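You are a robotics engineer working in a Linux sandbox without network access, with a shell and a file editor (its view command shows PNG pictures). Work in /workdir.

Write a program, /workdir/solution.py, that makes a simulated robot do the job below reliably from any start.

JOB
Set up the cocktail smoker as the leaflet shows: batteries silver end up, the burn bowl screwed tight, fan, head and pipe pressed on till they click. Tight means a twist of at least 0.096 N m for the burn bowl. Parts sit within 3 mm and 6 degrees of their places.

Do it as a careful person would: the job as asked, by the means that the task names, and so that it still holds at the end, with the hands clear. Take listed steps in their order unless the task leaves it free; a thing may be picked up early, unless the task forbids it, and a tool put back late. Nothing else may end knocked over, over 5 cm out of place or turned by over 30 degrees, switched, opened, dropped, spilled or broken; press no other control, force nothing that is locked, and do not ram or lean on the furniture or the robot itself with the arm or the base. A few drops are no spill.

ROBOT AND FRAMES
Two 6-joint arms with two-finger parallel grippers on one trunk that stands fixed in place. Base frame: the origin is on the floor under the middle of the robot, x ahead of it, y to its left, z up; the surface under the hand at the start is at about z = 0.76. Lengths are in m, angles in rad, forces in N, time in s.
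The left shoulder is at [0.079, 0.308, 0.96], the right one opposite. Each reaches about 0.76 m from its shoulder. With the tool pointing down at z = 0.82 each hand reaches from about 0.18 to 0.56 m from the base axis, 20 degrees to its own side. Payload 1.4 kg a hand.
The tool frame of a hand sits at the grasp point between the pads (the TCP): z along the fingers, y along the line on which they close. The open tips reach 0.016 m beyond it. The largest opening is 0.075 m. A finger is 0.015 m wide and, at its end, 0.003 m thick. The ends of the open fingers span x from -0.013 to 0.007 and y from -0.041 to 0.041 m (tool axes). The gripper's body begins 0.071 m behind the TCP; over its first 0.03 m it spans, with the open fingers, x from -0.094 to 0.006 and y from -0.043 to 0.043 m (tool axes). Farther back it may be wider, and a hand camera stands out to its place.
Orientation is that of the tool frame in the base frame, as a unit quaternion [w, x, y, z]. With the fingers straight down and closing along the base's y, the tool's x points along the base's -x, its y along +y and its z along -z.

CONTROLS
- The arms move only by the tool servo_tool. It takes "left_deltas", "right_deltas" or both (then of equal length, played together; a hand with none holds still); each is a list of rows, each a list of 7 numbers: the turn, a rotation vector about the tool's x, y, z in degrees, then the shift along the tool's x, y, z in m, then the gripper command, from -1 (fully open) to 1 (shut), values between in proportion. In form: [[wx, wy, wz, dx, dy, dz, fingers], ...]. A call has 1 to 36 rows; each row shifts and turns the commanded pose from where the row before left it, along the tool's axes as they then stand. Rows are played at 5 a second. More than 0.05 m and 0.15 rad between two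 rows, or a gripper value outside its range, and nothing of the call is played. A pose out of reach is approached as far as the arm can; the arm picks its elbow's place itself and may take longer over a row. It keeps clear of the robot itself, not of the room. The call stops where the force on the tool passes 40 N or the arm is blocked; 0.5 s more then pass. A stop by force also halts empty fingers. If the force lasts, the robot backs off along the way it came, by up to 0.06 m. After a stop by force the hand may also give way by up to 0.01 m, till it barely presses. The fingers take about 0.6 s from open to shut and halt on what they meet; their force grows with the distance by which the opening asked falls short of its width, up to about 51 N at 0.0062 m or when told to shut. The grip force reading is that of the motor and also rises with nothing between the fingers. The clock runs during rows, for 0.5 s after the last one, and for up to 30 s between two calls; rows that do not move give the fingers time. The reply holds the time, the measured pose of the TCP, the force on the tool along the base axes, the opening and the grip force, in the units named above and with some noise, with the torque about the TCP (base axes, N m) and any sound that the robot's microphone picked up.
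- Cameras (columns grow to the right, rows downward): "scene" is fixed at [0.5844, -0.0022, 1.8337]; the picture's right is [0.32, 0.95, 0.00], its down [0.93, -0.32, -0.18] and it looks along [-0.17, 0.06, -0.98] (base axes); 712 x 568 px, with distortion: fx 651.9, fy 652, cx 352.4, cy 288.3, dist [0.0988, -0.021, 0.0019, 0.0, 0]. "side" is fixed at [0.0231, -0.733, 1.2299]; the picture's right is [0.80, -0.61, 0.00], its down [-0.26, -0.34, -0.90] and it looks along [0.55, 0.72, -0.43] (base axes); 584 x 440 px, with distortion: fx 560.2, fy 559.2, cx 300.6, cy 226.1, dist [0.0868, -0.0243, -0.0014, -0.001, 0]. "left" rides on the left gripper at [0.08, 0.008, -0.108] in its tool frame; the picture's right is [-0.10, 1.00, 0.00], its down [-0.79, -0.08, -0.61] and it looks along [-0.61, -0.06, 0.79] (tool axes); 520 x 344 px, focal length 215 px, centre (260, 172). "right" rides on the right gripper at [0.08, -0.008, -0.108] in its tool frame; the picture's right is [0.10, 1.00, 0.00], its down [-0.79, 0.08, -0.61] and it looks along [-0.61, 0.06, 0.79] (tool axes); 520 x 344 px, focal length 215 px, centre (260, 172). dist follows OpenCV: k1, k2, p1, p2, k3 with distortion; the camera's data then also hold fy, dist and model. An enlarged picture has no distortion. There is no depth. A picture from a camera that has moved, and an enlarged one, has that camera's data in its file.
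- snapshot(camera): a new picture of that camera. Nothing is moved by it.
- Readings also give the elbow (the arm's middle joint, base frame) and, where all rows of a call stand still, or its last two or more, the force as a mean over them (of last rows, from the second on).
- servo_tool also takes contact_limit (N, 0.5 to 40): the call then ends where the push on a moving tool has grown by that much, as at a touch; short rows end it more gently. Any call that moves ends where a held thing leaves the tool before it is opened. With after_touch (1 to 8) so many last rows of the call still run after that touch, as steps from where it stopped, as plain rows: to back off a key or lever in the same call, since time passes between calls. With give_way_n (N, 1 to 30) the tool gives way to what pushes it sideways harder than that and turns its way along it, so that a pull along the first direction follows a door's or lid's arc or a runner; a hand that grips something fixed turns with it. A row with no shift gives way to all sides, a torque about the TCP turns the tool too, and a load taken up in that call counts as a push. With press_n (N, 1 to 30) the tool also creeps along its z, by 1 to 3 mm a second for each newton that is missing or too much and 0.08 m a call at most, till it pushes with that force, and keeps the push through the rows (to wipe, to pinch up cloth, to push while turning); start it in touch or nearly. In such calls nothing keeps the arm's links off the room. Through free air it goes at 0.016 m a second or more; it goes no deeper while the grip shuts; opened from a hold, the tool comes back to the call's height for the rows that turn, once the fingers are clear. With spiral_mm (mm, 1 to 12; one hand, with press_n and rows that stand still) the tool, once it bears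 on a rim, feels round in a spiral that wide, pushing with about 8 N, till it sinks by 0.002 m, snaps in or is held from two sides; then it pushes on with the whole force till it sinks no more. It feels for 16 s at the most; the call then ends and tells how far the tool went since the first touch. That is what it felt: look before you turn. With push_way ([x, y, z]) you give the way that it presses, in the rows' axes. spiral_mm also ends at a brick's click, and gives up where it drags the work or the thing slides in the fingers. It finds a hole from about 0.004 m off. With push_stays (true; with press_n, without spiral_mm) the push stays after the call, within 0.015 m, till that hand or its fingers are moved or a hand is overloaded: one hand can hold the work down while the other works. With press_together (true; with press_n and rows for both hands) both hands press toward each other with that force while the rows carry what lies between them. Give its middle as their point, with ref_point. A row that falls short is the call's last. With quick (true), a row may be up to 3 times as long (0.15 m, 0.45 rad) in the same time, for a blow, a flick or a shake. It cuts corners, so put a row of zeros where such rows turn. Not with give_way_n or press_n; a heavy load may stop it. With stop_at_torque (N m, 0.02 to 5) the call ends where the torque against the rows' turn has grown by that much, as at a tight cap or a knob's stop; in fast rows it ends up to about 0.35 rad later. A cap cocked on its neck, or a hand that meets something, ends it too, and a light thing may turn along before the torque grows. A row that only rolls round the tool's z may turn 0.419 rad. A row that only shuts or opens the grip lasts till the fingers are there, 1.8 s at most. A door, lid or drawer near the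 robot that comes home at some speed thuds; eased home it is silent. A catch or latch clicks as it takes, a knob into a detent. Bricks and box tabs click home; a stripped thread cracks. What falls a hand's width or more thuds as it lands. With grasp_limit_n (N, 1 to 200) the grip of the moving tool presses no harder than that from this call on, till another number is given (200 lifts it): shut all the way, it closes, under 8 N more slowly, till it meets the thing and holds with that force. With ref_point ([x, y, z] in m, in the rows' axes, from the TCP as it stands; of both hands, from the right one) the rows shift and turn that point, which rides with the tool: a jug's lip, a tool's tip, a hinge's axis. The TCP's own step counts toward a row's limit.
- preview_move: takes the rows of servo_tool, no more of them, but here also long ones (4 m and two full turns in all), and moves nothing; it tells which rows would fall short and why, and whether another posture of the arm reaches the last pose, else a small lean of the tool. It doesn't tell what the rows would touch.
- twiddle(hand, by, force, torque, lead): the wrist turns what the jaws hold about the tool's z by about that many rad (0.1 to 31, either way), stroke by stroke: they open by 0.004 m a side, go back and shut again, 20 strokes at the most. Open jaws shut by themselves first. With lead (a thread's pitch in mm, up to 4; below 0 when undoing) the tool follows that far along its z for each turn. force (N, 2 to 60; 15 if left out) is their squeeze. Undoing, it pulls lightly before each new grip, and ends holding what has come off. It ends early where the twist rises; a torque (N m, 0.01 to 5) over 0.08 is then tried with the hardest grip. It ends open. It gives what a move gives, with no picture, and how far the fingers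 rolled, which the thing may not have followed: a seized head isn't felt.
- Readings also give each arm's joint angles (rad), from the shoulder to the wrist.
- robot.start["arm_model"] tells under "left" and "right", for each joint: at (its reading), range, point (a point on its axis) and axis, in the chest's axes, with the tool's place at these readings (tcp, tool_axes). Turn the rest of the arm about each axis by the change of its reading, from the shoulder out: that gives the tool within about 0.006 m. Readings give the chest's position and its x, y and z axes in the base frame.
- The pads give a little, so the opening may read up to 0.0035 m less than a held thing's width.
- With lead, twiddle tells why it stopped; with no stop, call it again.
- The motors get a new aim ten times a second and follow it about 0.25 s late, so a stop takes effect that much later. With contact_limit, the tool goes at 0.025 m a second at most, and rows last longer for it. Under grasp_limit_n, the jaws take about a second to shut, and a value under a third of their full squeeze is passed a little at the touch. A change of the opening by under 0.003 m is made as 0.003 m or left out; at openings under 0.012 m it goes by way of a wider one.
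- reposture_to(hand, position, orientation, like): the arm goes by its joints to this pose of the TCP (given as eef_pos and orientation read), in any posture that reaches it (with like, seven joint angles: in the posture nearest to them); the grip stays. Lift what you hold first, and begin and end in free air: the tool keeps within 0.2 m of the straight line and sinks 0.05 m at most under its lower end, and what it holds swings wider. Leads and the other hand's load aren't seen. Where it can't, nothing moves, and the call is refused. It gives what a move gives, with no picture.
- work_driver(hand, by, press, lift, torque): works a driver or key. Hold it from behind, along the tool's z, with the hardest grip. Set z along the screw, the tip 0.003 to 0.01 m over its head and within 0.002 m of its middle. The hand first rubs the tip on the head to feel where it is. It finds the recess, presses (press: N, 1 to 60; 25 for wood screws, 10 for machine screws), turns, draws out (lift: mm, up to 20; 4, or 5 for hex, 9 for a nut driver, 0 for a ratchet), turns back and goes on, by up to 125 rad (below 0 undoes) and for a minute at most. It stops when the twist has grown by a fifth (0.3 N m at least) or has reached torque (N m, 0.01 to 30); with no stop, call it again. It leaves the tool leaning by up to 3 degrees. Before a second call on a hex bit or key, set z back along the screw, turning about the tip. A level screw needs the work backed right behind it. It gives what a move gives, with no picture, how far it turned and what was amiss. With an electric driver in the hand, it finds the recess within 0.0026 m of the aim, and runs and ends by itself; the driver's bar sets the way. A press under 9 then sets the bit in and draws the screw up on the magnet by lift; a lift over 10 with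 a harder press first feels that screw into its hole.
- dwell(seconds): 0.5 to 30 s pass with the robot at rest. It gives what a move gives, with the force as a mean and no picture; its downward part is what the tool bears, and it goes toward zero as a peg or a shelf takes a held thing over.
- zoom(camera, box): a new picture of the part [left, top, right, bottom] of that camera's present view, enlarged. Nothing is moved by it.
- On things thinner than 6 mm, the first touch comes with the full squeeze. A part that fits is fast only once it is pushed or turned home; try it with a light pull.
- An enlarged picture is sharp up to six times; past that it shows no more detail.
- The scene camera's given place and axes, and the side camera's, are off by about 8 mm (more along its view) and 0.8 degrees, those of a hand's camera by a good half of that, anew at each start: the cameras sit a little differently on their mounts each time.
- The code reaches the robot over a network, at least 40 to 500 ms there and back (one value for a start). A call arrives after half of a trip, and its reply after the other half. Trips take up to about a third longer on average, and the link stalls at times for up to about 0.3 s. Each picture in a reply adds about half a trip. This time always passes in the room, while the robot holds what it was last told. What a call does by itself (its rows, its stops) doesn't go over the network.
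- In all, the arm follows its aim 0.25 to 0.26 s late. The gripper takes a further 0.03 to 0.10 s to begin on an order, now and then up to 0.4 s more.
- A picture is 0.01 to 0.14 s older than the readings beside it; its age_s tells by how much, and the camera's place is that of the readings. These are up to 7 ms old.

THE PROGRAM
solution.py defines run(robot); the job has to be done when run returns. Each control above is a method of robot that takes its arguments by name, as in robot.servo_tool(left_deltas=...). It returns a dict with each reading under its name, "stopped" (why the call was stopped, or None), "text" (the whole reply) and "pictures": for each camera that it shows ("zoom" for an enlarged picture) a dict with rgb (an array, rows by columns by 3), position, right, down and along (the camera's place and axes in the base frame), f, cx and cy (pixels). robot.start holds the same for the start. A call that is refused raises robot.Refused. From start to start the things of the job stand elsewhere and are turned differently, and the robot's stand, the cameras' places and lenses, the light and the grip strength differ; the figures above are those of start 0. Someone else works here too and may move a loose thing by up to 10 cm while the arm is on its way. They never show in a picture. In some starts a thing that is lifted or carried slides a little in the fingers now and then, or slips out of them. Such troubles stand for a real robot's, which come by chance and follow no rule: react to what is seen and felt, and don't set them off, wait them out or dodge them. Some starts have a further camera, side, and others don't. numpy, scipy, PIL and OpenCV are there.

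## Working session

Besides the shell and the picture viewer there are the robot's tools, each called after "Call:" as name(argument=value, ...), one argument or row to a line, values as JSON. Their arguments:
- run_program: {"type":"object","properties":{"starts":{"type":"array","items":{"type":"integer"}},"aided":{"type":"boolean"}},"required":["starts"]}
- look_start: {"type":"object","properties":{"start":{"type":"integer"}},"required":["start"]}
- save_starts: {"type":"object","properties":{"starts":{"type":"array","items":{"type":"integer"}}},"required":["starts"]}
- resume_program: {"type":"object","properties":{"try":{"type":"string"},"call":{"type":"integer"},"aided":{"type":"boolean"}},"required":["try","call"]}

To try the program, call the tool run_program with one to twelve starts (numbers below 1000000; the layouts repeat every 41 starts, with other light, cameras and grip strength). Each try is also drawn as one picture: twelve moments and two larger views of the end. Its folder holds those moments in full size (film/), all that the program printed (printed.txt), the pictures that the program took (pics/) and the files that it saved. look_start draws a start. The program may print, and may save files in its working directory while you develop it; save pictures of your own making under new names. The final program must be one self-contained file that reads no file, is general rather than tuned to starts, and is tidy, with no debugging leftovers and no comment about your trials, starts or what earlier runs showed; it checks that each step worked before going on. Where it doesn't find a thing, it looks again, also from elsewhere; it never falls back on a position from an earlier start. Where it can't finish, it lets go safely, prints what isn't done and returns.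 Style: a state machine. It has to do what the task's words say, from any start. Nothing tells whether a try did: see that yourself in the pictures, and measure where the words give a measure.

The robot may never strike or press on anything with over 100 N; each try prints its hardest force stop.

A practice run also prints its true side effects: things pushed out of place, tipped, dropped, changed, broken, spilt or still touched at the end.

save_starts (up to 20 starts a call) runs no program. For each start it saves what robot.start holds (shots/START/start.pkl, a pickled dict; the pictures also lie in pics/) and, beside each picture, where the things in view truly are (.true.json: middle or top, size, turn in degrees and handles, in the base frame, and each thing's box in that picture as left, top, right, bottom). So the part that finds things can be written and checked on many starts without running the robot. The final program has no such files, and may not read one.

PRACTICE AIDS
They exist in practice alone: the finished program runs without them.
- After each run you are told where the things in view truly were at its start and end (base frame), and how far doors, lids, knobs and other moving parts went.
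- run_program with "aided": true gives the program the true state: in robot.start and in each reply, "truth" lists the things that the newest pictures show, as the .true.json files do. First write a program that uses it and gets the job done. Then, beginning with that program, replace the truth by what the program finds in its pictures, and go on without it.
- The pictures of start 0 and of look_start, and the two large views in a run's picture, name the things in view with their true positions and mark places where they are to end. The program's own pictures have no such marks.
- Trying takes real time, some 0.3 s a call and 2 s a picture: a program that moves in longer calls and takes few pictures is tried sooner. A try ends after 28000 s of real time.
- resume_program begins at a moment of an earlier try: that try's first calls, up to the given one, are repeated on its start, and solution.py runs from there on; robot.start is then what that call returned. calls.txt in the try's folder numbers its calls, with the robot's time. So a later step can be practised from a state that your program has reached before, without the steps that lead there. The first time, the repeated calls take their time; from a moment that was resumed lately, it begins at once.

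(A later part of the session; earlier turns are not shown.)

```bash
cd /workdir && cat src/plan.py && cat src/things.py | sed -n 1,242p
```

```text
# ---------------------------------------------------------------- grips

@dataclass(frozen=True)
class Part:
    """How a part is held and where it goes; lengths in millimetres, forces in newtons."""
    base: str           # what it goes on
    seat: tuple         # where its foot is let go, in the axes of the base
    sink: float         # how far it goes down once it has met the base
    width: float        # between the pads
    tips: float         # height of the fingertips over its foot
    push: float = 0     # the most that it is pressed with while it is held
    slant: float = 0    # how much of that push goes along its x as well, so that it doesn't tip
    crown: tuple = ()   # where the fingertips can press on it
    clicks: bool = False
    keyed: bool = False
    axis: float = 0     # where it is gripped along its x
    spare: float = 0    # how far from its foot it is picked up if it has tumbled
    squeeze: float = 35
    over: float = 22    # how high over the entry it is carried in
    fall: float = 0     # how far it sinks once it is let go
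    play: float = 2.5   # how far aside it may end
    seek: float = 0.5   # how far aside it is tried if it keeps meeting the entry's edge


PARTS = {
    "first battery": Part("board", (CELL_X, CELL_Y, 43.7), 32.7, 14.2, 36, 28, crown=(0, 0, 50), spare=14),
    "second battery": Part("board", (CELL_X, -CELL_Y, 43.7), 32.7, 14.2, 36, 28, crown=(0, 0, 50), spare=14),
    "fan": Part("board", (MOTOR_X, 0, 82), 9.5, 32, 2, 28, crown=(0, 0, 13.8), clicks=True, spare=6, squeeze=45),
    "head": Part("board", (UNIT_X, 0, UNIT_TOP), 6, 18, 31.5, 24, crown=(-2, 0, LID), clicks=True, keyed=True,
                 axis=SOCKET_X, squeeze=60),
    "bowl": Part("head", (STUD_X, 0, LID), 8.8, 26.9, 12, spare=17),
    "pellet": Part("bowl", (0, 0, 12), 14, 15.1, 18, 4, crown=(0, 0, 29.7), spare=9, squeeze=20),
    "glass": Part("board", (RING_X, 0, DECK), 6.5, 57, 42, spare=42, squeeze=20),
    "ice": Part("glass", (0, 0, 48.5), 0, 40, 11, squeeze=15, over=28, fall=38, play=8),
    "dome": Part("board", (RING_X, 0, DECK), 6.5, 24, 113.5, squeeze=45, over=75),
    "pipe": Part("head", (SOCKET_X - LEG_X, 0, LID + 0.5), 17.5, 9.9, 0, 32, 0.37, (41, 0, BAR_Z + TUBE), clicks=True,
                 keyed=True, squeeze=60, seek=1.4),
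}
Plan = namedtuple("Plan", "cost arm pick put taker meeting grip", defaults=(np.inf, *[None] * 6))
HEADINGS = np.radians(np.arange(0, 360, 10))


def side_grip(point, heading, tilt):
    """Tool pose with a pad on each side of the upright through a point, the fingertips reaching down to it."""
    R = tool_axes(heading, tilt)
    return pose(R, point + (8 * np.cos(tilt) + 8.5 * np.sin(tilt)) * MM * UP - R @ PAD)


def bar_grip(along, lean, heading, tilt):
    """Tool pose, in the pipe's axes, across its bar: tilted along it and leaning about it.

    The pads have to keep off the bends, or their squeeze rolls the pipe into line with the fingers.
    """
    return pose(rx(lean) @ tool_axes(heading, tilt), np.array([along, 0, BAR_Z]) * MM) @ shift(8, 0, -5)


def fitting_grips(name):
    """Rows of grips, in the part's axes, that can put it in place, and what each row costs.

    The grips of one row differ only by a turn of a round part about its axis.
    """
    part = PARTS[name]
    if name == "pipe":
        specs = corners((-27, 0, 27), np.radians(np.arange(-100, 101, 10)), (0, np.pi), np.radians(np.arange(-30, 46, 15)))
        costs = 4 * np.abs(specs[:, 1]) + 6 * np.abs(specs[:, 3]) + (27 - specs[:, 0]) / 6
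        return np.array([[bar_grip(*spec)] for spec in specs]), costs
    tilts, point = np.radians(np.arange(0, 66, 5)), np.array([part.axis, 0, part.tips]) * MM
    grips = np.array([[side_grip(point, heading, tilt) for heading in HEADINGS] for tilt in tilts])
    return (grips.reshape(-1, 1, 4, 4), np.repeat(5 * tilts, len(HEADINGS))) if part.keyed else (grips, 5 * tilts)


def rescue_grips(name, P):
    """Grips, in the part's axes, that take it up from the tumbled pose P, and what each costs."""
    spots, specs = [((0, 0, PARTS[name].spare), P[:3, 2])], []
    if name == "pipe":
        spots = [((x, 0, BAR_Z), P[:3, 0]) for x in (-27, 0, 27)] + [((x, 0, 46), P[:3, 2]) for x in (LEG_X, -LEG_X)]
    for spot, axis in spots:
        point = apply(P, np.array(spot) * MM)
        point[2] = max(point[2] - 0.009, apply(P, SHAPES[name].points)[:, 2].min() + MM)
        headings = HEADINGS if abs(axis[2]) > 0.7 else np.arctan2(axis[1], axis[0]) + np.array([0, np.pi])
        specs += product([point], headings, np.radians(np.arange(-20, 51, 5)))
    return inv(P) @ np.array([side_grip(*spec) for spec in specs]), np.array([3 * abs(spec[2]) for spec in specs])


def backed(T, by):
    """The tool pose drawn back upward, the pads staying in their planes."""
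    return moved(T, by * unit(UP - T[2, 1] * T[:3, 1]))


def strain(arm, tools, lift=0.0, gauge=None):
    """How ill each of the tool poses suits the arm, given that it has to come down to them from lift above."""
    q = ik(arm.hand, tools)
    slack, above = arm.slack(q), arm.slack(ik(arm.hand, moved(tools, lift * UP)))
    cost = 12 * np.maximum(0.5 - slack, 0) + 12 * np.maximum(0.3 - above, 0)
    cost += 0.3 * q[..., 5] ** 2 + 2 * (q[..., 4] - np.pi / 2) ** 2
    cost[np.minimum(slack, above) < 0.08] = np.inf
    if gauge:
        room = np.array([min(gauge(backed(T, by)) for by in (0, 0.015)) for T in tools[cost < np.inf]])
        cramped = np.maximum(0.008 - room, 0) / 0.003 + (room < 0.001) * (15 - room / MM)
        cost[cost < np.inf] += np.where(room > -0.01, cramped, np.inf)
    return cost


class Planner:
    """Chooses the arms and the grips that take a part from where it is to its goal."""

    def __init__(self, room, name, goal, failed):
        self.room, self.name, self.part, self.failed = room, name, PARTS[name], failed
        self.place, (self.grips, self.costs) = room.bodies()[name][1], fitting_grips(name)
        self.puts = {}
        for arm in room.arms.values():
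            gauge = room.gauge(arm, self.part.width + 5, [*SIDE, name, *["glass"] * (name == "ice")])
            costs = strain(arm, goal @ self.grips, (self.part.sink + self.part.over) * MM, gauge)
            if name == "pipe":
                rolled = [turned(goal, rot(goal[:3, 0] * a), apply(goal, BAR_Z * MM * UP)) for a in (-0.12, 0.12)]
                costs = (costs + np.minimum(np.max([strain(arm, P @ self.grips, 0.02) for P in rolled], 0), 20)) / 2
                costs[self.grips[..., 0, 3] < 0.014] = np.inf
            self.puts[arm] = self.costs + costs.min(1), goal @ self.grips[range(len(costs)), costs.argmin(1)]

    def picking(self, arm, grips):
        """What it costs to pick the part up by each grip; those like one that has failed cost more."""
        tools = self.place @ grips
        costs = strain(arm, tools, 0.05, self.room.gauge(arm, min(self.part.width + 14, OPEN), SIDE))
        for T in self.failed:
            costs += 3 * (np.abs((tools - T) * [1, 1, 1, 10]).max((-2, -1)) < 0.3)
        return costs

    def direct(self, arm):
        picks, (puts, tools) = self.picking(arm, self.grips), self.puts[arm]
        row = (picks.min(1) + puts).argmin()
        return Plan(picks[row].min() + puts[row], arm, self.place @ self.grips[row, picks[row].argmin()], tools[row])

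    def lifts(self, arm):
        """The grips by which this arm might pick the part up without having to put it in place, and their costs."""
        grips, costs = (self.grips[:, 0], self.costs / 8) if upright(self.place) else rescue_grips(self.name, self.place)
        return grips, costs + self.picking(arm, grips)

    def shifted(self, arm):
        """The part is only picked up, to be put down where it can be gripped better."""
        grips, costs = self.lifts(arm)
        return Plan(costs.min() + 40, arm, self.place @ grips[costs.argmin()])

    def apart(self, *grips):
        """How far two hands are from each other while they hold the part by these grips; their bodies need twice the room."""
        width = round(self.part.width + 14)
        points = hand_skin(width)
        return min(self.room.clearance(apply(one, some), [(hand_shape(width), other)]) / times
                   for one, other in permutations(grips) for some, times in ((points, 1), (points[points[:, 2] < -0.06], 2)))

    def relayed(self, giver, taker, puts, tools):
        """One hand picks the part up and passes it to the other, which turns it farther than one wrist can."""
        firsts, picks = ([inv(giver.hold)], np.zeros(1)) if giver.load else self.lifts(giver)
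        chosen = [k for k in picks.argsort()[:60] if picks[k] < picks.min() + 15]
        rows = [(row, G) for row in puts.argsort() if puts[row] < puts.min() + 20 for G in self.grips[row, ::3]][:60]
        if not chosen or not rows:
            return Plan()
        turns = np.radians(corners(range(0, 360, 15), range(0, 121, 30), range(0, 360, 30)))
        middle = pose(p=-SHAPES[self.name].middle)
        meetings = np.array([pose(rz(a) @ ry(b) @ rz(c), [0.33, 0, 0.96]) @ middle for a, b, c in turns])
        gives = np.array([picks[k] + strain(giver, meetings @ firsts[k]) + turns[:, 1] for k in chosen])
        takes = np.array([puts[row] + strain(taker, meetings @ G, 0.02) for row, G in rows])
        totals = np.array([(give + takes).min(1) for give in gives])
        best = Plan()
        for a, b in zip(*np.unravel_index(totals.argsort(None), totals.shape)):
            if totals[a, b] >= best.cost:
                break
            first, (row, second) = firsts[chosen[a]], rows[b]
            room = self.apart(first, second)
            cost = totals[a, b] + max(0.02 - room, 0) / 0.003
            if room > 0.004 and cost < best.cost:
                best = Plan(cost, giver, self.place @ first, tools[row], taker, meetings[(gives[a] + takes[b]).argmin()], second)
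        return best

    def swapped(self, giver, taker):
        """The free hand takes the part from the other: to put it in place, or else to hand it back in a better grip."""
        held, wanted = inv(giver.hold), self.grips[self.puts[giver][0].argmin(), 0]
        free = [self.apart(G, held) > 0.01 and self.apart(G, wanted) > 0.01 for G in self.grips[:, 0]]
        choices = self.puts[taker], (np.where(free, 15 + self.costs / 8, np.inf), [None] * len(free))
        return min((self.relayed(giver, taker, *choice) for choice in choices), key=lambda plan: plan.cost)

    def best(self):
        arms = self.room.arms.values()
        plans = [self.direct(arm) for arm in arms] if upright(self.place) or self.name == "glass" else []
        if not upright(self.place) or self.name == "pipe":
            plans += [self.relayed(giver, taker, *self.puts[taker]) for giver, taker in permutations(arms)]
            plans += [self.shifted(arm) for arm in arms]
        return min(plans, key=lambda plan: plan.cost)


# ---------------------------------------------------------------- the things; origins lie in the middle of the foot

UNIT_X, UNIT_TOP, RING_X, DECK, MOTOR_X, MOTOR_TOP = 82, 73.7, -62, 18.6, 94, 80.5
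CELL_X, CELL_Y, SOCKET_X, STUD_X, LID = 62.6, 10.2, -24.5, 18, 29.3
RACK_TOP, LEG_X, BAR_Z, SHORT_LEG, BEND, TUBE = 14, 60.2, 75.5, 29.6, 18.2, 4.8


def board_shape():
    s = Shape()
    s.plate(135, 72, 18, DECK, 3, (30, 16, 4))
    s.rim(oblong(38.1, 27.2, 2.5, (18, 13, 0)), (UNIT_X, 0, DECK), (0, 90), "both", GREY)
    s.uprights(UNIT_X, 38.1, 27.2, np.linspace(DECK + 3, UNIT_TOP - 3, 16), GREY, 2)
    s.prism(corners((-37.6, 37.6), (-26.8, 26.8), [0]), (UNIT_X, 0), 0, UNIT_TOP - 0.4)
    for r, out, count in ((51.1, 0, 60), (25.5, 180, 40)):
        s.rim(circle(r, count), (RING_X, 0, DECK), (out, 90), "both", GREY)
        s.rim(circle(r, count), (RING_X, 0, 25.1), (out, 90), "outline", GREY, 3.5)
    return s


def works_shape():
    """What shows of the motor unit's top until the head is on."""
    s = Shape()
    s.rim(oblong(38.1, 27.2, 2.5, (18, 13, 0)), (UNIT_X, 0, UNIT_TOP), (0, 90), "outline", GREY, 2)
    s.rim(oblong(31.8, 20.2, 1, (18, 13, 0)), (UNIT_X, 0, 79.5), (20, 90), "outline", GREY)
    for xs, ys in (((-33, 33), (19.5, 22)), ((-33, 33), (-22, -19.5)), ((30.5, 33), (-22, 22)), ((-33, -30.5), (-22, 22))):
        s.prism(corners(xs, ys, [0]), (UNIT_X, 0), 70, 78.8)
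    s.rim(circle(9.1, 28), (MOTOR_X, 0, MOTOR_TOP), (0, 90), "any")
    s.lathe(MOTOR_X, 2.47, np.linspace(82, 89, 5))
    s.prism(circle(2.5, 8)[0], (MOTOR_X, 0), 70, 90.5)
    for y in (CELL_Y, -CELL_Y):
        s.rim(circle(9.6, 20), (CELL_X, y, 76.4), (0, 90), "any", (1, 1, 1))
    return s


def rack_shape():
    s = Shape()
    s.plate(79.3, 25.6, 8, RACK_TOP, 1.7, (24, 8, 2))
    s.socket(-52, 11.8, RACK_TOP, 27.6)
    s.socket(0, 11.8, RACK_TOP, 27.6)
    return s


def stand_shape():
    """The pipe's holder, in the pipe's axes."""
    s = Shape()
    s.plate(86, 28, 8, RACK_TOP, 1.7, (24, 8, 2))
    s.socket(60.3, 9.8, RACK_TOP, 34)
    s.socket(-60.3, 9.8, RACK_TOP, 62)
    return s


def battery_shape():
    s = Shape()
    s.lathe(0, 7.1, np.linspace(2, 32, 18), BLUE)
    s.lathe(0, 7.1, np.linspace(34.5, 47, 8))
    s.rim(circle(7.1, 24), (0, 0, 33.4), (-5, 5), "both", WARM)
    s.rim(circle(7.1, 24), (0, 0, 48.2), (0, 90), "any", fillet=0.1)
    s.rim(circle(7.1, 24), (0, 0, 0), (0, -90), "outline", BLUE, 0.3)
    s.rim(circle(2.4, 10), (0, 0, 50.1), (0, 90), "outline", fillet=0.3)
    s.prism(circle(7.1, 16)[0], (0, 0), 0, 48.2)
    return s


def pellet_shape():
    s = Shape()
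    s.lathe(0, 7.55, np.linspace(2, 28, 16))
    s.rim(circle(7.55, 28), (0, 0, 29.7), (0, 90), "outline", fillet=1.3)
    s.rim(circle(7.55, 28), (0, 0, 0), (0, -90), "outline", fillet=1.3)
    s.prism(circle(7.2, 16)[0], (0, 0), 0.5, 29.5)
    return s


def fan_shape():
    s = Shape()
    s.rim(circle(16, 44), (0, 0, 0), (0, -90), "outline", WARM, 0.3)
    s.rim(circle(16, 44), (0, 0, 2), (0, 90), "outline", WARM, 0.3)
    s.rim(circle(5, 22), (0, 0, 13.8), (0, 90), "outline", LIGHT, 0.5)
    s.prism(circle(16, 20)[0], (0, 0), 0, 2)
    s.prism(circle(4.7, 10)[0], (0, 0), 0, 13.5)
    turns = np.array([rz(k * np.pi / 5) for k in range(10)])

    def all_round(points):
        return np.vstack([np.broadcast_to(points, (4, 3)) @ R.T for R in turns])

    for side in (1, -1):
        top, end = corners(np.linspace(7.5, 15, 4), [0.69 * side], [12.8]), corners([16.1], [0.69 * side], (3.5, 6, 9, 11.5))
        s.crease(all_round(top), all_round([0, side, 0]), UP, "any", LIGHT)
        s.crease(all_round(end), all_round([1, 0, 0]), all_round([0, side, 0]), "outline")
    for R in turns:
        s.prism(corners((0, 16.1), (-0.69, 0.69), [0]) @ R.T, (0, 0), 0, 12.8)
    return s


def head_shape():
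    s = Shape()
    s.rim(oblong(38, 27, 1, (20, 14, 0)), (0, 0, 0), (0, -90), "outline", GREY)
    s.uprights(0, 38, 27, np.linspace(2, 23, 8), GREY)
    s.rim(oblong(36.9, 26.1, 3, (20, 14, 0)), (0, 0, LID), (0, 90), "outline", GREY, 3.3)
    s.solid(np.vstack([corners((-38, 38), (-27, 27), (0, 24)), corners((-34, 34), (-23, 23), [LID - 0.3])]))
    s.boss(SOCKET_X, 9, LID, 44.8, WARM)
    s.lathe(STUD_X, 4.8, np.linspace(LID + 1, 35.5, 4), GOLD)
    s.rim(circle(4.05, 16), (STUD_X, 0, 38.1), (30, 90), "outline", GOLD)
    s.rim(circle(4.8, 16), (STUD_X, 0, LID), (0, 90), "both", GOLD)
    s.prism(circle(4.2, 12)[0], (STUD_X, 0), LID, 38.1)
    return s


def bowl_shape():
    s = Shape()
    s.lathe(0, 13.45, np.linspace(13, 25, 12), GOLD)
    s.lathe(0, np.linspace(10.1, 11.2, 6), np.linspace(1, 10.5, 6), GOLD)
    s.rim(circle(13.45, 36), (0, 0, 26.1), (0, 90), "outline", GOLD)
    s.rim(circle(13.45, 18), (0, 0, 26.1), (0, 90), "both")
    s.rim(circle(13.45, 36), (0, 0, 11.8), (0, -90), "outline")
    s.rim(circle(10.05, 28), (0, 0, 0), (0, -90), "outline", GOLD)
    s.rim(circle(11.1, 32), (0, 0, 26.1), (135, 90), "any")
    s.prism(circle(13.45, 18)[0], (0, 0), 11.8, 26.1)
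    s.prism(circle(10, 14)[0], (0, 0), 0, 11.8)
    return s


def pipe_shape():
    s = Shape()
    a = np.linspace(0, np.pi / 2, 7)
    bend = [LEG_X, 0, BAR_Z] + BEND * np.c_[np.cos(a) - 1, 0 * a, np.sin(a) - 1]
    s.tube(np.vstack([[LEG_X, 0, 0], bend, bend[::-1] * [-1, 1, 1], [-LEG_X, 0, SHORT_LEG]]), TUBE, 80, WARM)
    for x, z in ((LEG_X, 0), (-LEG_X, SHORT_LEG)):
        s.rim(circle(TUBE, 20), (x, 0, z), (0, -90), "outline", WARM, 1.0)
    return s


def glass_shape():
    s = Shape()
    s.rim(circle(29.1, 48), (0, 0, 64), (0, 90), "any", SHADE)
    s.rim(circle(27, 48), (0, 0, 64), (180, 90), "any", SHADE)
    s.lathe(0, np.linspace(25.6, 28.9, 16), np.linspace(3, 61, 16), slope=-0.058)
    s.rim(circle(25.4, 30), (0, 0, 0), (-4, -90), "outline")
    s.solid(np.vstack([circle(25.4, 16)[0], circle(29.1, 16)[0] + 64 * UP]), clear=True)
    return s


def ice_shape():
    s = Shape()
    s.ball(20 * UP, 20, 48)
    return s


def mould_shape():
    s = Shape()
    s.rim(circle(22, 40), (0, 0, 9.8), (0, 90), "outline", BLUE)
    s.rim(circle(22, 40), (0, 0, 9.8), (0, 90), "both")
    s.rim(circle(22, 40), (0, 0, 0), (0, -90), "outline", BLUE)
    s.lathe(0, 22, np.linspace(1, 9, 4), BLUE)
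    s.prism(circle(22, 20)[0], (0, 0), 0, 9.8)
    return s


def dome_shape():
    s = Shape()
    a = np.linspace(0.08, 1.25, 12)
    r, z = 54.8 * np.cos(a), 65.5 + 47 * np.sin(a)
    s.lathe(0, 54.8, np.linspace(3, 65, 14))
    s.lathe(0, r, z, slope=np.arctan2(54.8 * np.sin(a), 47 * np.cos(a)))
    s.rim(circle(54.8, 40), (0, 0, 0), (0, -90), "outline")
    s.boss(0, 12, 110, 130, WARM)
    s.rim(circle(7.2, 20), (0, 0, 130), (135, 90), "any")
    s.solid(np.vstack([circle(55, 16)[0]] + [circle(u, 16)[0] + v * UP for u, v in zip(r[::3], z[::3])]), clear=True)
    return s


def leaflet_shape():
    """Only its bulk, in the board's axes: it stands behind the board like a tent."""
    s = Shape()
    s.solid(np.vstack([corners((-222, 224), (92, 250), [0]), corners((-222, 224), (155, 190), [295])]))
    return s


def fixtures_shape():
    """Bulk of the robot's base plate and of what stands to the right of the table, in the base frame."""
    s = Shape()
    for block in (((-200, 190), (-480, 480), (0, 855)), ((-500, 350), (-900, -470), (0, 930)),
                  ((350, 1200), (-900, -540), (0, 930)), ((580, 1200), (-900, -480), (0, 1060))):
        s.solid(corners(*block), clear=True)
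    return s


def finger_shape(width):
    """The outlines of both fingers as the hand's own camera sees them, in tool axes."""
    s = Shape()
    outer = np.array([[6, 1.61, 14.8], [6.45, 6.22, -12.75], [6.9, 8.6, -19.6], [7.45, 17.9, -42.6]])
    inner = np.array([[-8.1, 0, 14.8], [-17.5, 0, 4.7], [-29, 0, -12.6], [-59.2, 2.8, -42.6]])
    for side in (1, -1):
        for line, out in ((outer, side), (inner, -side)):
            line = (line + [0, width / 2, 0]) * [1, side, 1]
            for a, b in zip(line, line[1:]):
                s.wire(np.linspace(a, b, 10)[1:-1], b - a, [0, out, 0])
        s.wire(corners([4.5], side * (width / 2 + np.array([0.4, 0.8, 1.2])), [15.8]), [0, 1, 0], [0.5, 0, 1])
    return s


def hand_blocks(width):
    """Corners of the blocks that make up a gripper opened to width: fingers, body, motor, camera and its stalk."""
    sections = [corners((back, 6.5), (0, thick), [z]) for z, back, thick in
                ((16, -6, 2), (5, -17, 3.5), (-13, -29, 6.3), (-43, -59, 18), (-66, -90, 30))]
    blocks = [(np.stack([a, b], 1).reshape(8, 3) + [0, width / 2, 0]) * [1, side, 1]
              for side in (1, -1) for a, b in zip(sections, sections[1:])]
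    return blocks + [corners((-94, 8), (-48, 48), (-66, -104)), corners((-90, -8), (-38, 38), (-104, -205)),
                     corners((76, 106), (-24, 24), (-102, -136)), corners((-10, 80), (-12, 12), (-112, -132))]


@lru_cache(None)
def hand_shape(width):
    s = Shape()
    for block in hand_blocks(width):
        s.solid(block)
    return s


def lying(radius, length, taper=0.0):
    return shift(0, 0, radius) @ pose(ry(np.pi / 2 - taper)) @ shift(0, 0, -length / 2)


def capsized(height):
    return shift(0, 0, height) @ pose(ry(np.pi))


UPRIGHT = np.eye(4)
SHAPES = {"board": Shape.joined([(board_shape(), UPRIGHT), (works_shape(), UPRIGHT)]), "rack": rack_shape(),
          "stand": stand_shape(), "first battery": battery_shape(), "second battery": battery_shape(),
          "pellet": pellet_shape(), "fan": fan_shape(), "head": head_shape(), "bowl": bowl_shape(), "pipe": pipe_shape(),
          "glass": glass_shape(), "ice": ice_shape(), "mould": mould_shape(), "dome": dome_shape(),
          "leaflet": leaflet_shape(), "fixtures": fixtures_shape()}
HEADED_BOARD = Shape.joined([(SHAPES["board"], UPRIGHT), (SHAPES["head"], shift(UNIT_X, 0, UNIT_TOP))])
HOLDERS = {"rack": {"first battery": shift(-52, 0, RACK_TOP), "second battery": shift(0, 0, RACK_TOP),
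                    "pellet": shift(52, 0, RACK_TOP)},
           "stand": {"pipe": shift(0, 0, RACK_TOP + 1.3)}, "mould": {"ice": shift(0, 0, 3)}}
TUMBLED = {"first battery": [lying(7.1, 50)], "second battery": [lying(7.1, 50)], "pellet": [lying(7.55, 30)],
           "fan": [capsized(13.8), lying(16, 13)], "bowl": [capsized(26.1), lying(13.45, 26)],
           "glass": [lying(27.2, 64, 0.058)],
           "pipe": [shift(0, 40 * way, TUBE) @ pose(rx(way * np.pi / 2)) for way in (1, -1)]}
```

```bash
cd /workdir && sed -n 340,470p runs/037_start43/trace.txt | cut -c1-260; cat exp/dev.py
```

```text
import pickle, time, traceback
np.set_printoptions(precision=2, suppress=True, linewidth=200)
LOG = open('log.txt', 'w')
def say(*a,**k):
    print(*a, file=LOG, flush=True,**k)
NAMES={'oak pellet':'pellet','rocks glass':'glass','ice ball':'ice','smoke dome':'dome','fan wheel':'fan','smoker head':'head','burn bowl':'bowl','smoke pipe':'pipe','ice mould':'mould','smoker board':'board'}
def true_poses(truth):
    out={};nb=0
    for t in truth or []:
        n=NAMES.get(t['name'])
        if t['name']=='battery': n=('first battery','second battery')[nb];nb+=1
        if n is None or 'centre' not in t: continue
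        out[n]=pose(rz(np.radians(t['yaw'])),[*t['centre'][:2],t['foot_top_z'][0]])
    return out
def fmt(x): return '[%.1f %.1f %.1f deg | %.1f %.1f %.1f mm]'%(*np.degrees(x[:3]),*(x[3:]*1e3))
def spy(cls,name,after):
    f=getattr(cls,name)
    def g(*a,**k):
        r=f(*a,**k);after(r,*a,**k);return r
    setattr(cls,name,g)
spy(Sight,'fit_board',lambda r,s,arm,reach:(r.support<.6 or VERBOSE or reach>.1) and say('  board',arm.hand,reach,'%.2f'%r.support,r.count,fmt(untwist(inv(s.room.places['board'])@r.pose)),'sd',np.sqrt(np.diag(r.cov)[3:])*1e3))
spy(Sight,'fit_fingers',lambda r,s,arm,v:say('  fingers',arm.hand,'%.2f'%r.support,r.count,fmt(untwist(arm.given_mount@r.pose)),'sd',fmt(np.sqrt(np.diag(r.cov)))))
VIEWS=[]
def keep(tag,views,**k):
    VIEWS.append(dict(tag=tag,views=[dict(rgb=np.uint8(v.rgb.clip(0,255)),f=v.f,cx=v.centre[0]+.5,cy=v.centre[1]+.5,camera=v.camera.copy(),blockers=[(next((n for n,x in SHAPES.items() if x is s),None) or round(2*s.bulk[0][:,1].min()),T) for s,T in v.blockers]) for v in views],**k))
def save(): pickle.dump(VIEWS,open('views.pkl','wb'))
VERBOSE=0
J=None
def on_locate(r,s,views,name,T,*a):
    T=T[0]
    keep(name+' '+STATE,views,fits=[(name,r.pose)])
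    say('  locate',name,'%.2f'%r.support,r.count,'moved',fmt(untwist(inv(T)@r.pose)),*(('goal',fmt(untwist(inv(J.goal)@r.pose))) if STATE not in('approach','hand_over') else ()),len(views))
spy(Sight,'locate',on_locate)
def on_play(r,a,aims,**k):
    R=a.link.readings
    known=('stops so far','t:','left_','right_','left joints allow','right joints allow','chest','truth')
    extra=[l for l in R['text'].splitlines() if not l.startswith(known)]
    if extra or not r: say('   !!',a.hand,R['stopped'],extra)
    if J and J.todo and J.part.base in J.places:
        print(a.link.robot.calls,STATE,a.hand,len(aims),'part',fmt(untwist(inv(J.goal)@a.tool@a.hold)) if a.load else '','lag',((np.array(aims[-1])+a.offsets-a.joints)*1e3).round(),'way',a.way.astype(int),'sag',(a.sag*1e3).round(),'F',a.read('force'),'M',a.read('moment'),'w %.1f'%a.width,file=TRACE,flush=True)
    if STATE in LOUD and J and a is J.arm:
        P=inv(J.goal)@a.tool@a.hold
        say('    play',fmt(untwist(P)),'F',np.array(R.get(a.hand+'_mean force',a.read('force'))),'M',a.read('moment'),'w %.1f'%a.width)
LOUD=('insert','press','screw');TRACE=open('log.txt'.replace('log','trace'),'w') if LOG.name!='/dev/null' else LOG
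spy(Arm,'play',on_play)
spy(Arm,'settle',lambda r,a,T,point=np.zeros(3),within=0:say('  settle',r,(apply(a.tool,point)-apply(T,point))*1e3))
spy(Arm,'grip',lambda r,a,*x:say('  grip',x,'%.1f'%a.width,a.read('grip_force')))
def ht(T): return '-' if T is None else '(%.0f %.0f)'%(np.degrees(np.arctan2(T[1,2],T[0,2])),np.degrees(np.arccos(-T[2,2])))
def on_plan(p,*a): say('  plan',p.arm and (p.arm.hand,'%.1f'%p.cost,ht(p.pick),ht(p.put)),p.taker and ('relay',p.grip[:3,3]*1e3,ht(p.meeting@p.grip)))
spy(Planner,'best',on_plan)
spy(Sight,'spot',lambda r,s,view,shape,search,sh:say('  spot',search,'%.2f'%r.support,r.count,r.pose[:3,3]*1e3,'%.0f'%np.degrees(yaw_of(r.pose))))
spy(Sight,'overview',lambda r,s,eye,n:(setattr(r,'blockers',list(s.room.bodies().values())),keep('overview '+eye.name,[r],fits=[],places=dict(s.room.places))))
spy(Sight,'register',lambda r,s,v:say('  register',r,fmt(untwist(inv(s.scene.mount)@v.camera))))
spy(Job,'set_board',lambda r,j,B:say('  set board',B[:3,3]*1e3,'%.1f'%np.degrees(yaw_of(B))))
def only(j):
    if ONLY:
        keepers=[n for n in PARTS if n in ONLY or n not in j.untouched]
        for n in list(PARTS):
            if n not in keepers: del PARTS[n]
        j.todo=[n for n in ONLY]
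spy(Job,'calibrate',lambda r,j:only(j))
STATE=''
def wrap_state(n):
    f=getattr(Job,n)
    def g(j):
        global STATE,J
        STATE,J=n,j
        if n in CKPT: checkpoint(j,n)
        if time.time()-T0>5000 and n=='find': raise RuntimeError('too long')
        if n!='choose': say('==',n,j.todo[:1],'t',j.link.readings['t'],'real %.0f'%(time.time()-T0),'call',j.link.robot.calls)
        return f(j)
    setattr(Job,n,g)
for st in State:
    if hasattr(Job,st.name.lower()): wrap_state(st.name.lower())
T0=time.time()
_run=run
CKPT=('approach','press','carry','hand_over','find','poke','lost','finish','check','put_down')
RESUME=None;ONLY=None
class Proxy:
    def __init__(s,robot): s.robot,s.start,s.calls,s.Refused=robot,robot.start,0,robot.Refused
    def __getattr__(s,n):
        def f(**k):
            s.calls+=1
            return getattr(s.robot,n)(**k)
        return f
def plain(x,j):
    if isinstance(x,Counter): return ('@cnt',{k.name:v for k,v in x.items()})
    if isinstance(x,Arm): return ('@arm',x.hand)
    if isinstance(x,tuple) and hasattr(x,'_fields'): return ('@nt',type(x).__name__,[plain(v,j) for v in x])
    return x
def unplain(x,j):
    if isinstance(x,tuple) and len(x) and isinstance(x[0],str):
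        if x[0]=='@cnt': return Counter({State[k]:v for k,v in x[1].items()})
        if x[0]=='@arm': return j.arms[x[1]]
        if x[0]=='@nt': return globals()[x[1]](*[unplain(v,j) for v in x[2]])
    return x
def checkpoint(j,n):
    start={k:v for k,v in j.link.robot.start.items() if k!='pictures'}
    start['pictures']={c:{k:(v.shape if k=='rgb' else v) for k,v in p.items()} for c,p in j.link.robot.start['pictures'].items()}
    pickle.dump(dict(state=n,heard=j.link.heard,calls=j.link.robot.calls,start=start,readings={k:v for k,v in j.link.readings.items() if k!='pictures'},
      arms={h:{k:v for k,v in a.__dict__.items() if k!='link'} for h,a in j.arms.items()},places=j.places,scene=j.sight.scene.mount,
      job={k:plain(v,j) for k,v in j.__dict__.items() if k not in('link','arms','room','sight','places')}),open('ck_%d.pkl'%j.link.robot.calls,'wb'))
def resumed(robot):
    import base64,zlib
    c=pickle.loads(zlib.decompress(base64.b64decode(RESUME)))
    for p in c['start']['pictures'].values(): p['rgb']=np.zeros(p['rgb'],np.uint8)
    robot.start,robot.calls=c['start'],c['calls']
    j=Job(robot);j.link.readings=c['readings']
    for h,a in j.arms.items(): a.__dict__.update(c['arms'][h])
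    j.places.update(c['places']);j.sight.scene.mount=c['scene']
    if 'head' not in c['job']['todo'] and 'head' not in c['job']['untouched']: j.sight.landmark=HEADED_BOARD
    for a in j.arms.values(): a.bare=getattr(a,'bare',a.sag);a.aimed=c['arms'][a.hand].get('aimed',ik(a.hand,a.command))
    j.__dict__.update({k:unplain(v,j) for k,v in c['job'].items() if k!='clicked'});j.link.heard=c.get('heard','')
    return j,State[c['state'].upper()]
def main(robot):
    if RESUME:
        j,state=resumed(robot)
        only(j)
        for n in list(PARTS):
            if n not in j.todo and n in j.untouched: del PARTS[n]
        j.visits[state]-=1;j.run(state)
    else:
        j=Job(robot)
        j.run()
def run(robot):
    try: main(Proxy(robot))
    except Exception: say(traceback.format_exc());raise
    finally:
        save()
        if J and 'board' in J.places: say('end',*(n+fmt(untwist(inv(J.places['board'])@T)) for n,T in J.places.items() if n in PARTS and n not in J.todo),'board',J.places.get('board',np.eye(4))[:3,3]*1e3,sep='\n  ')
```

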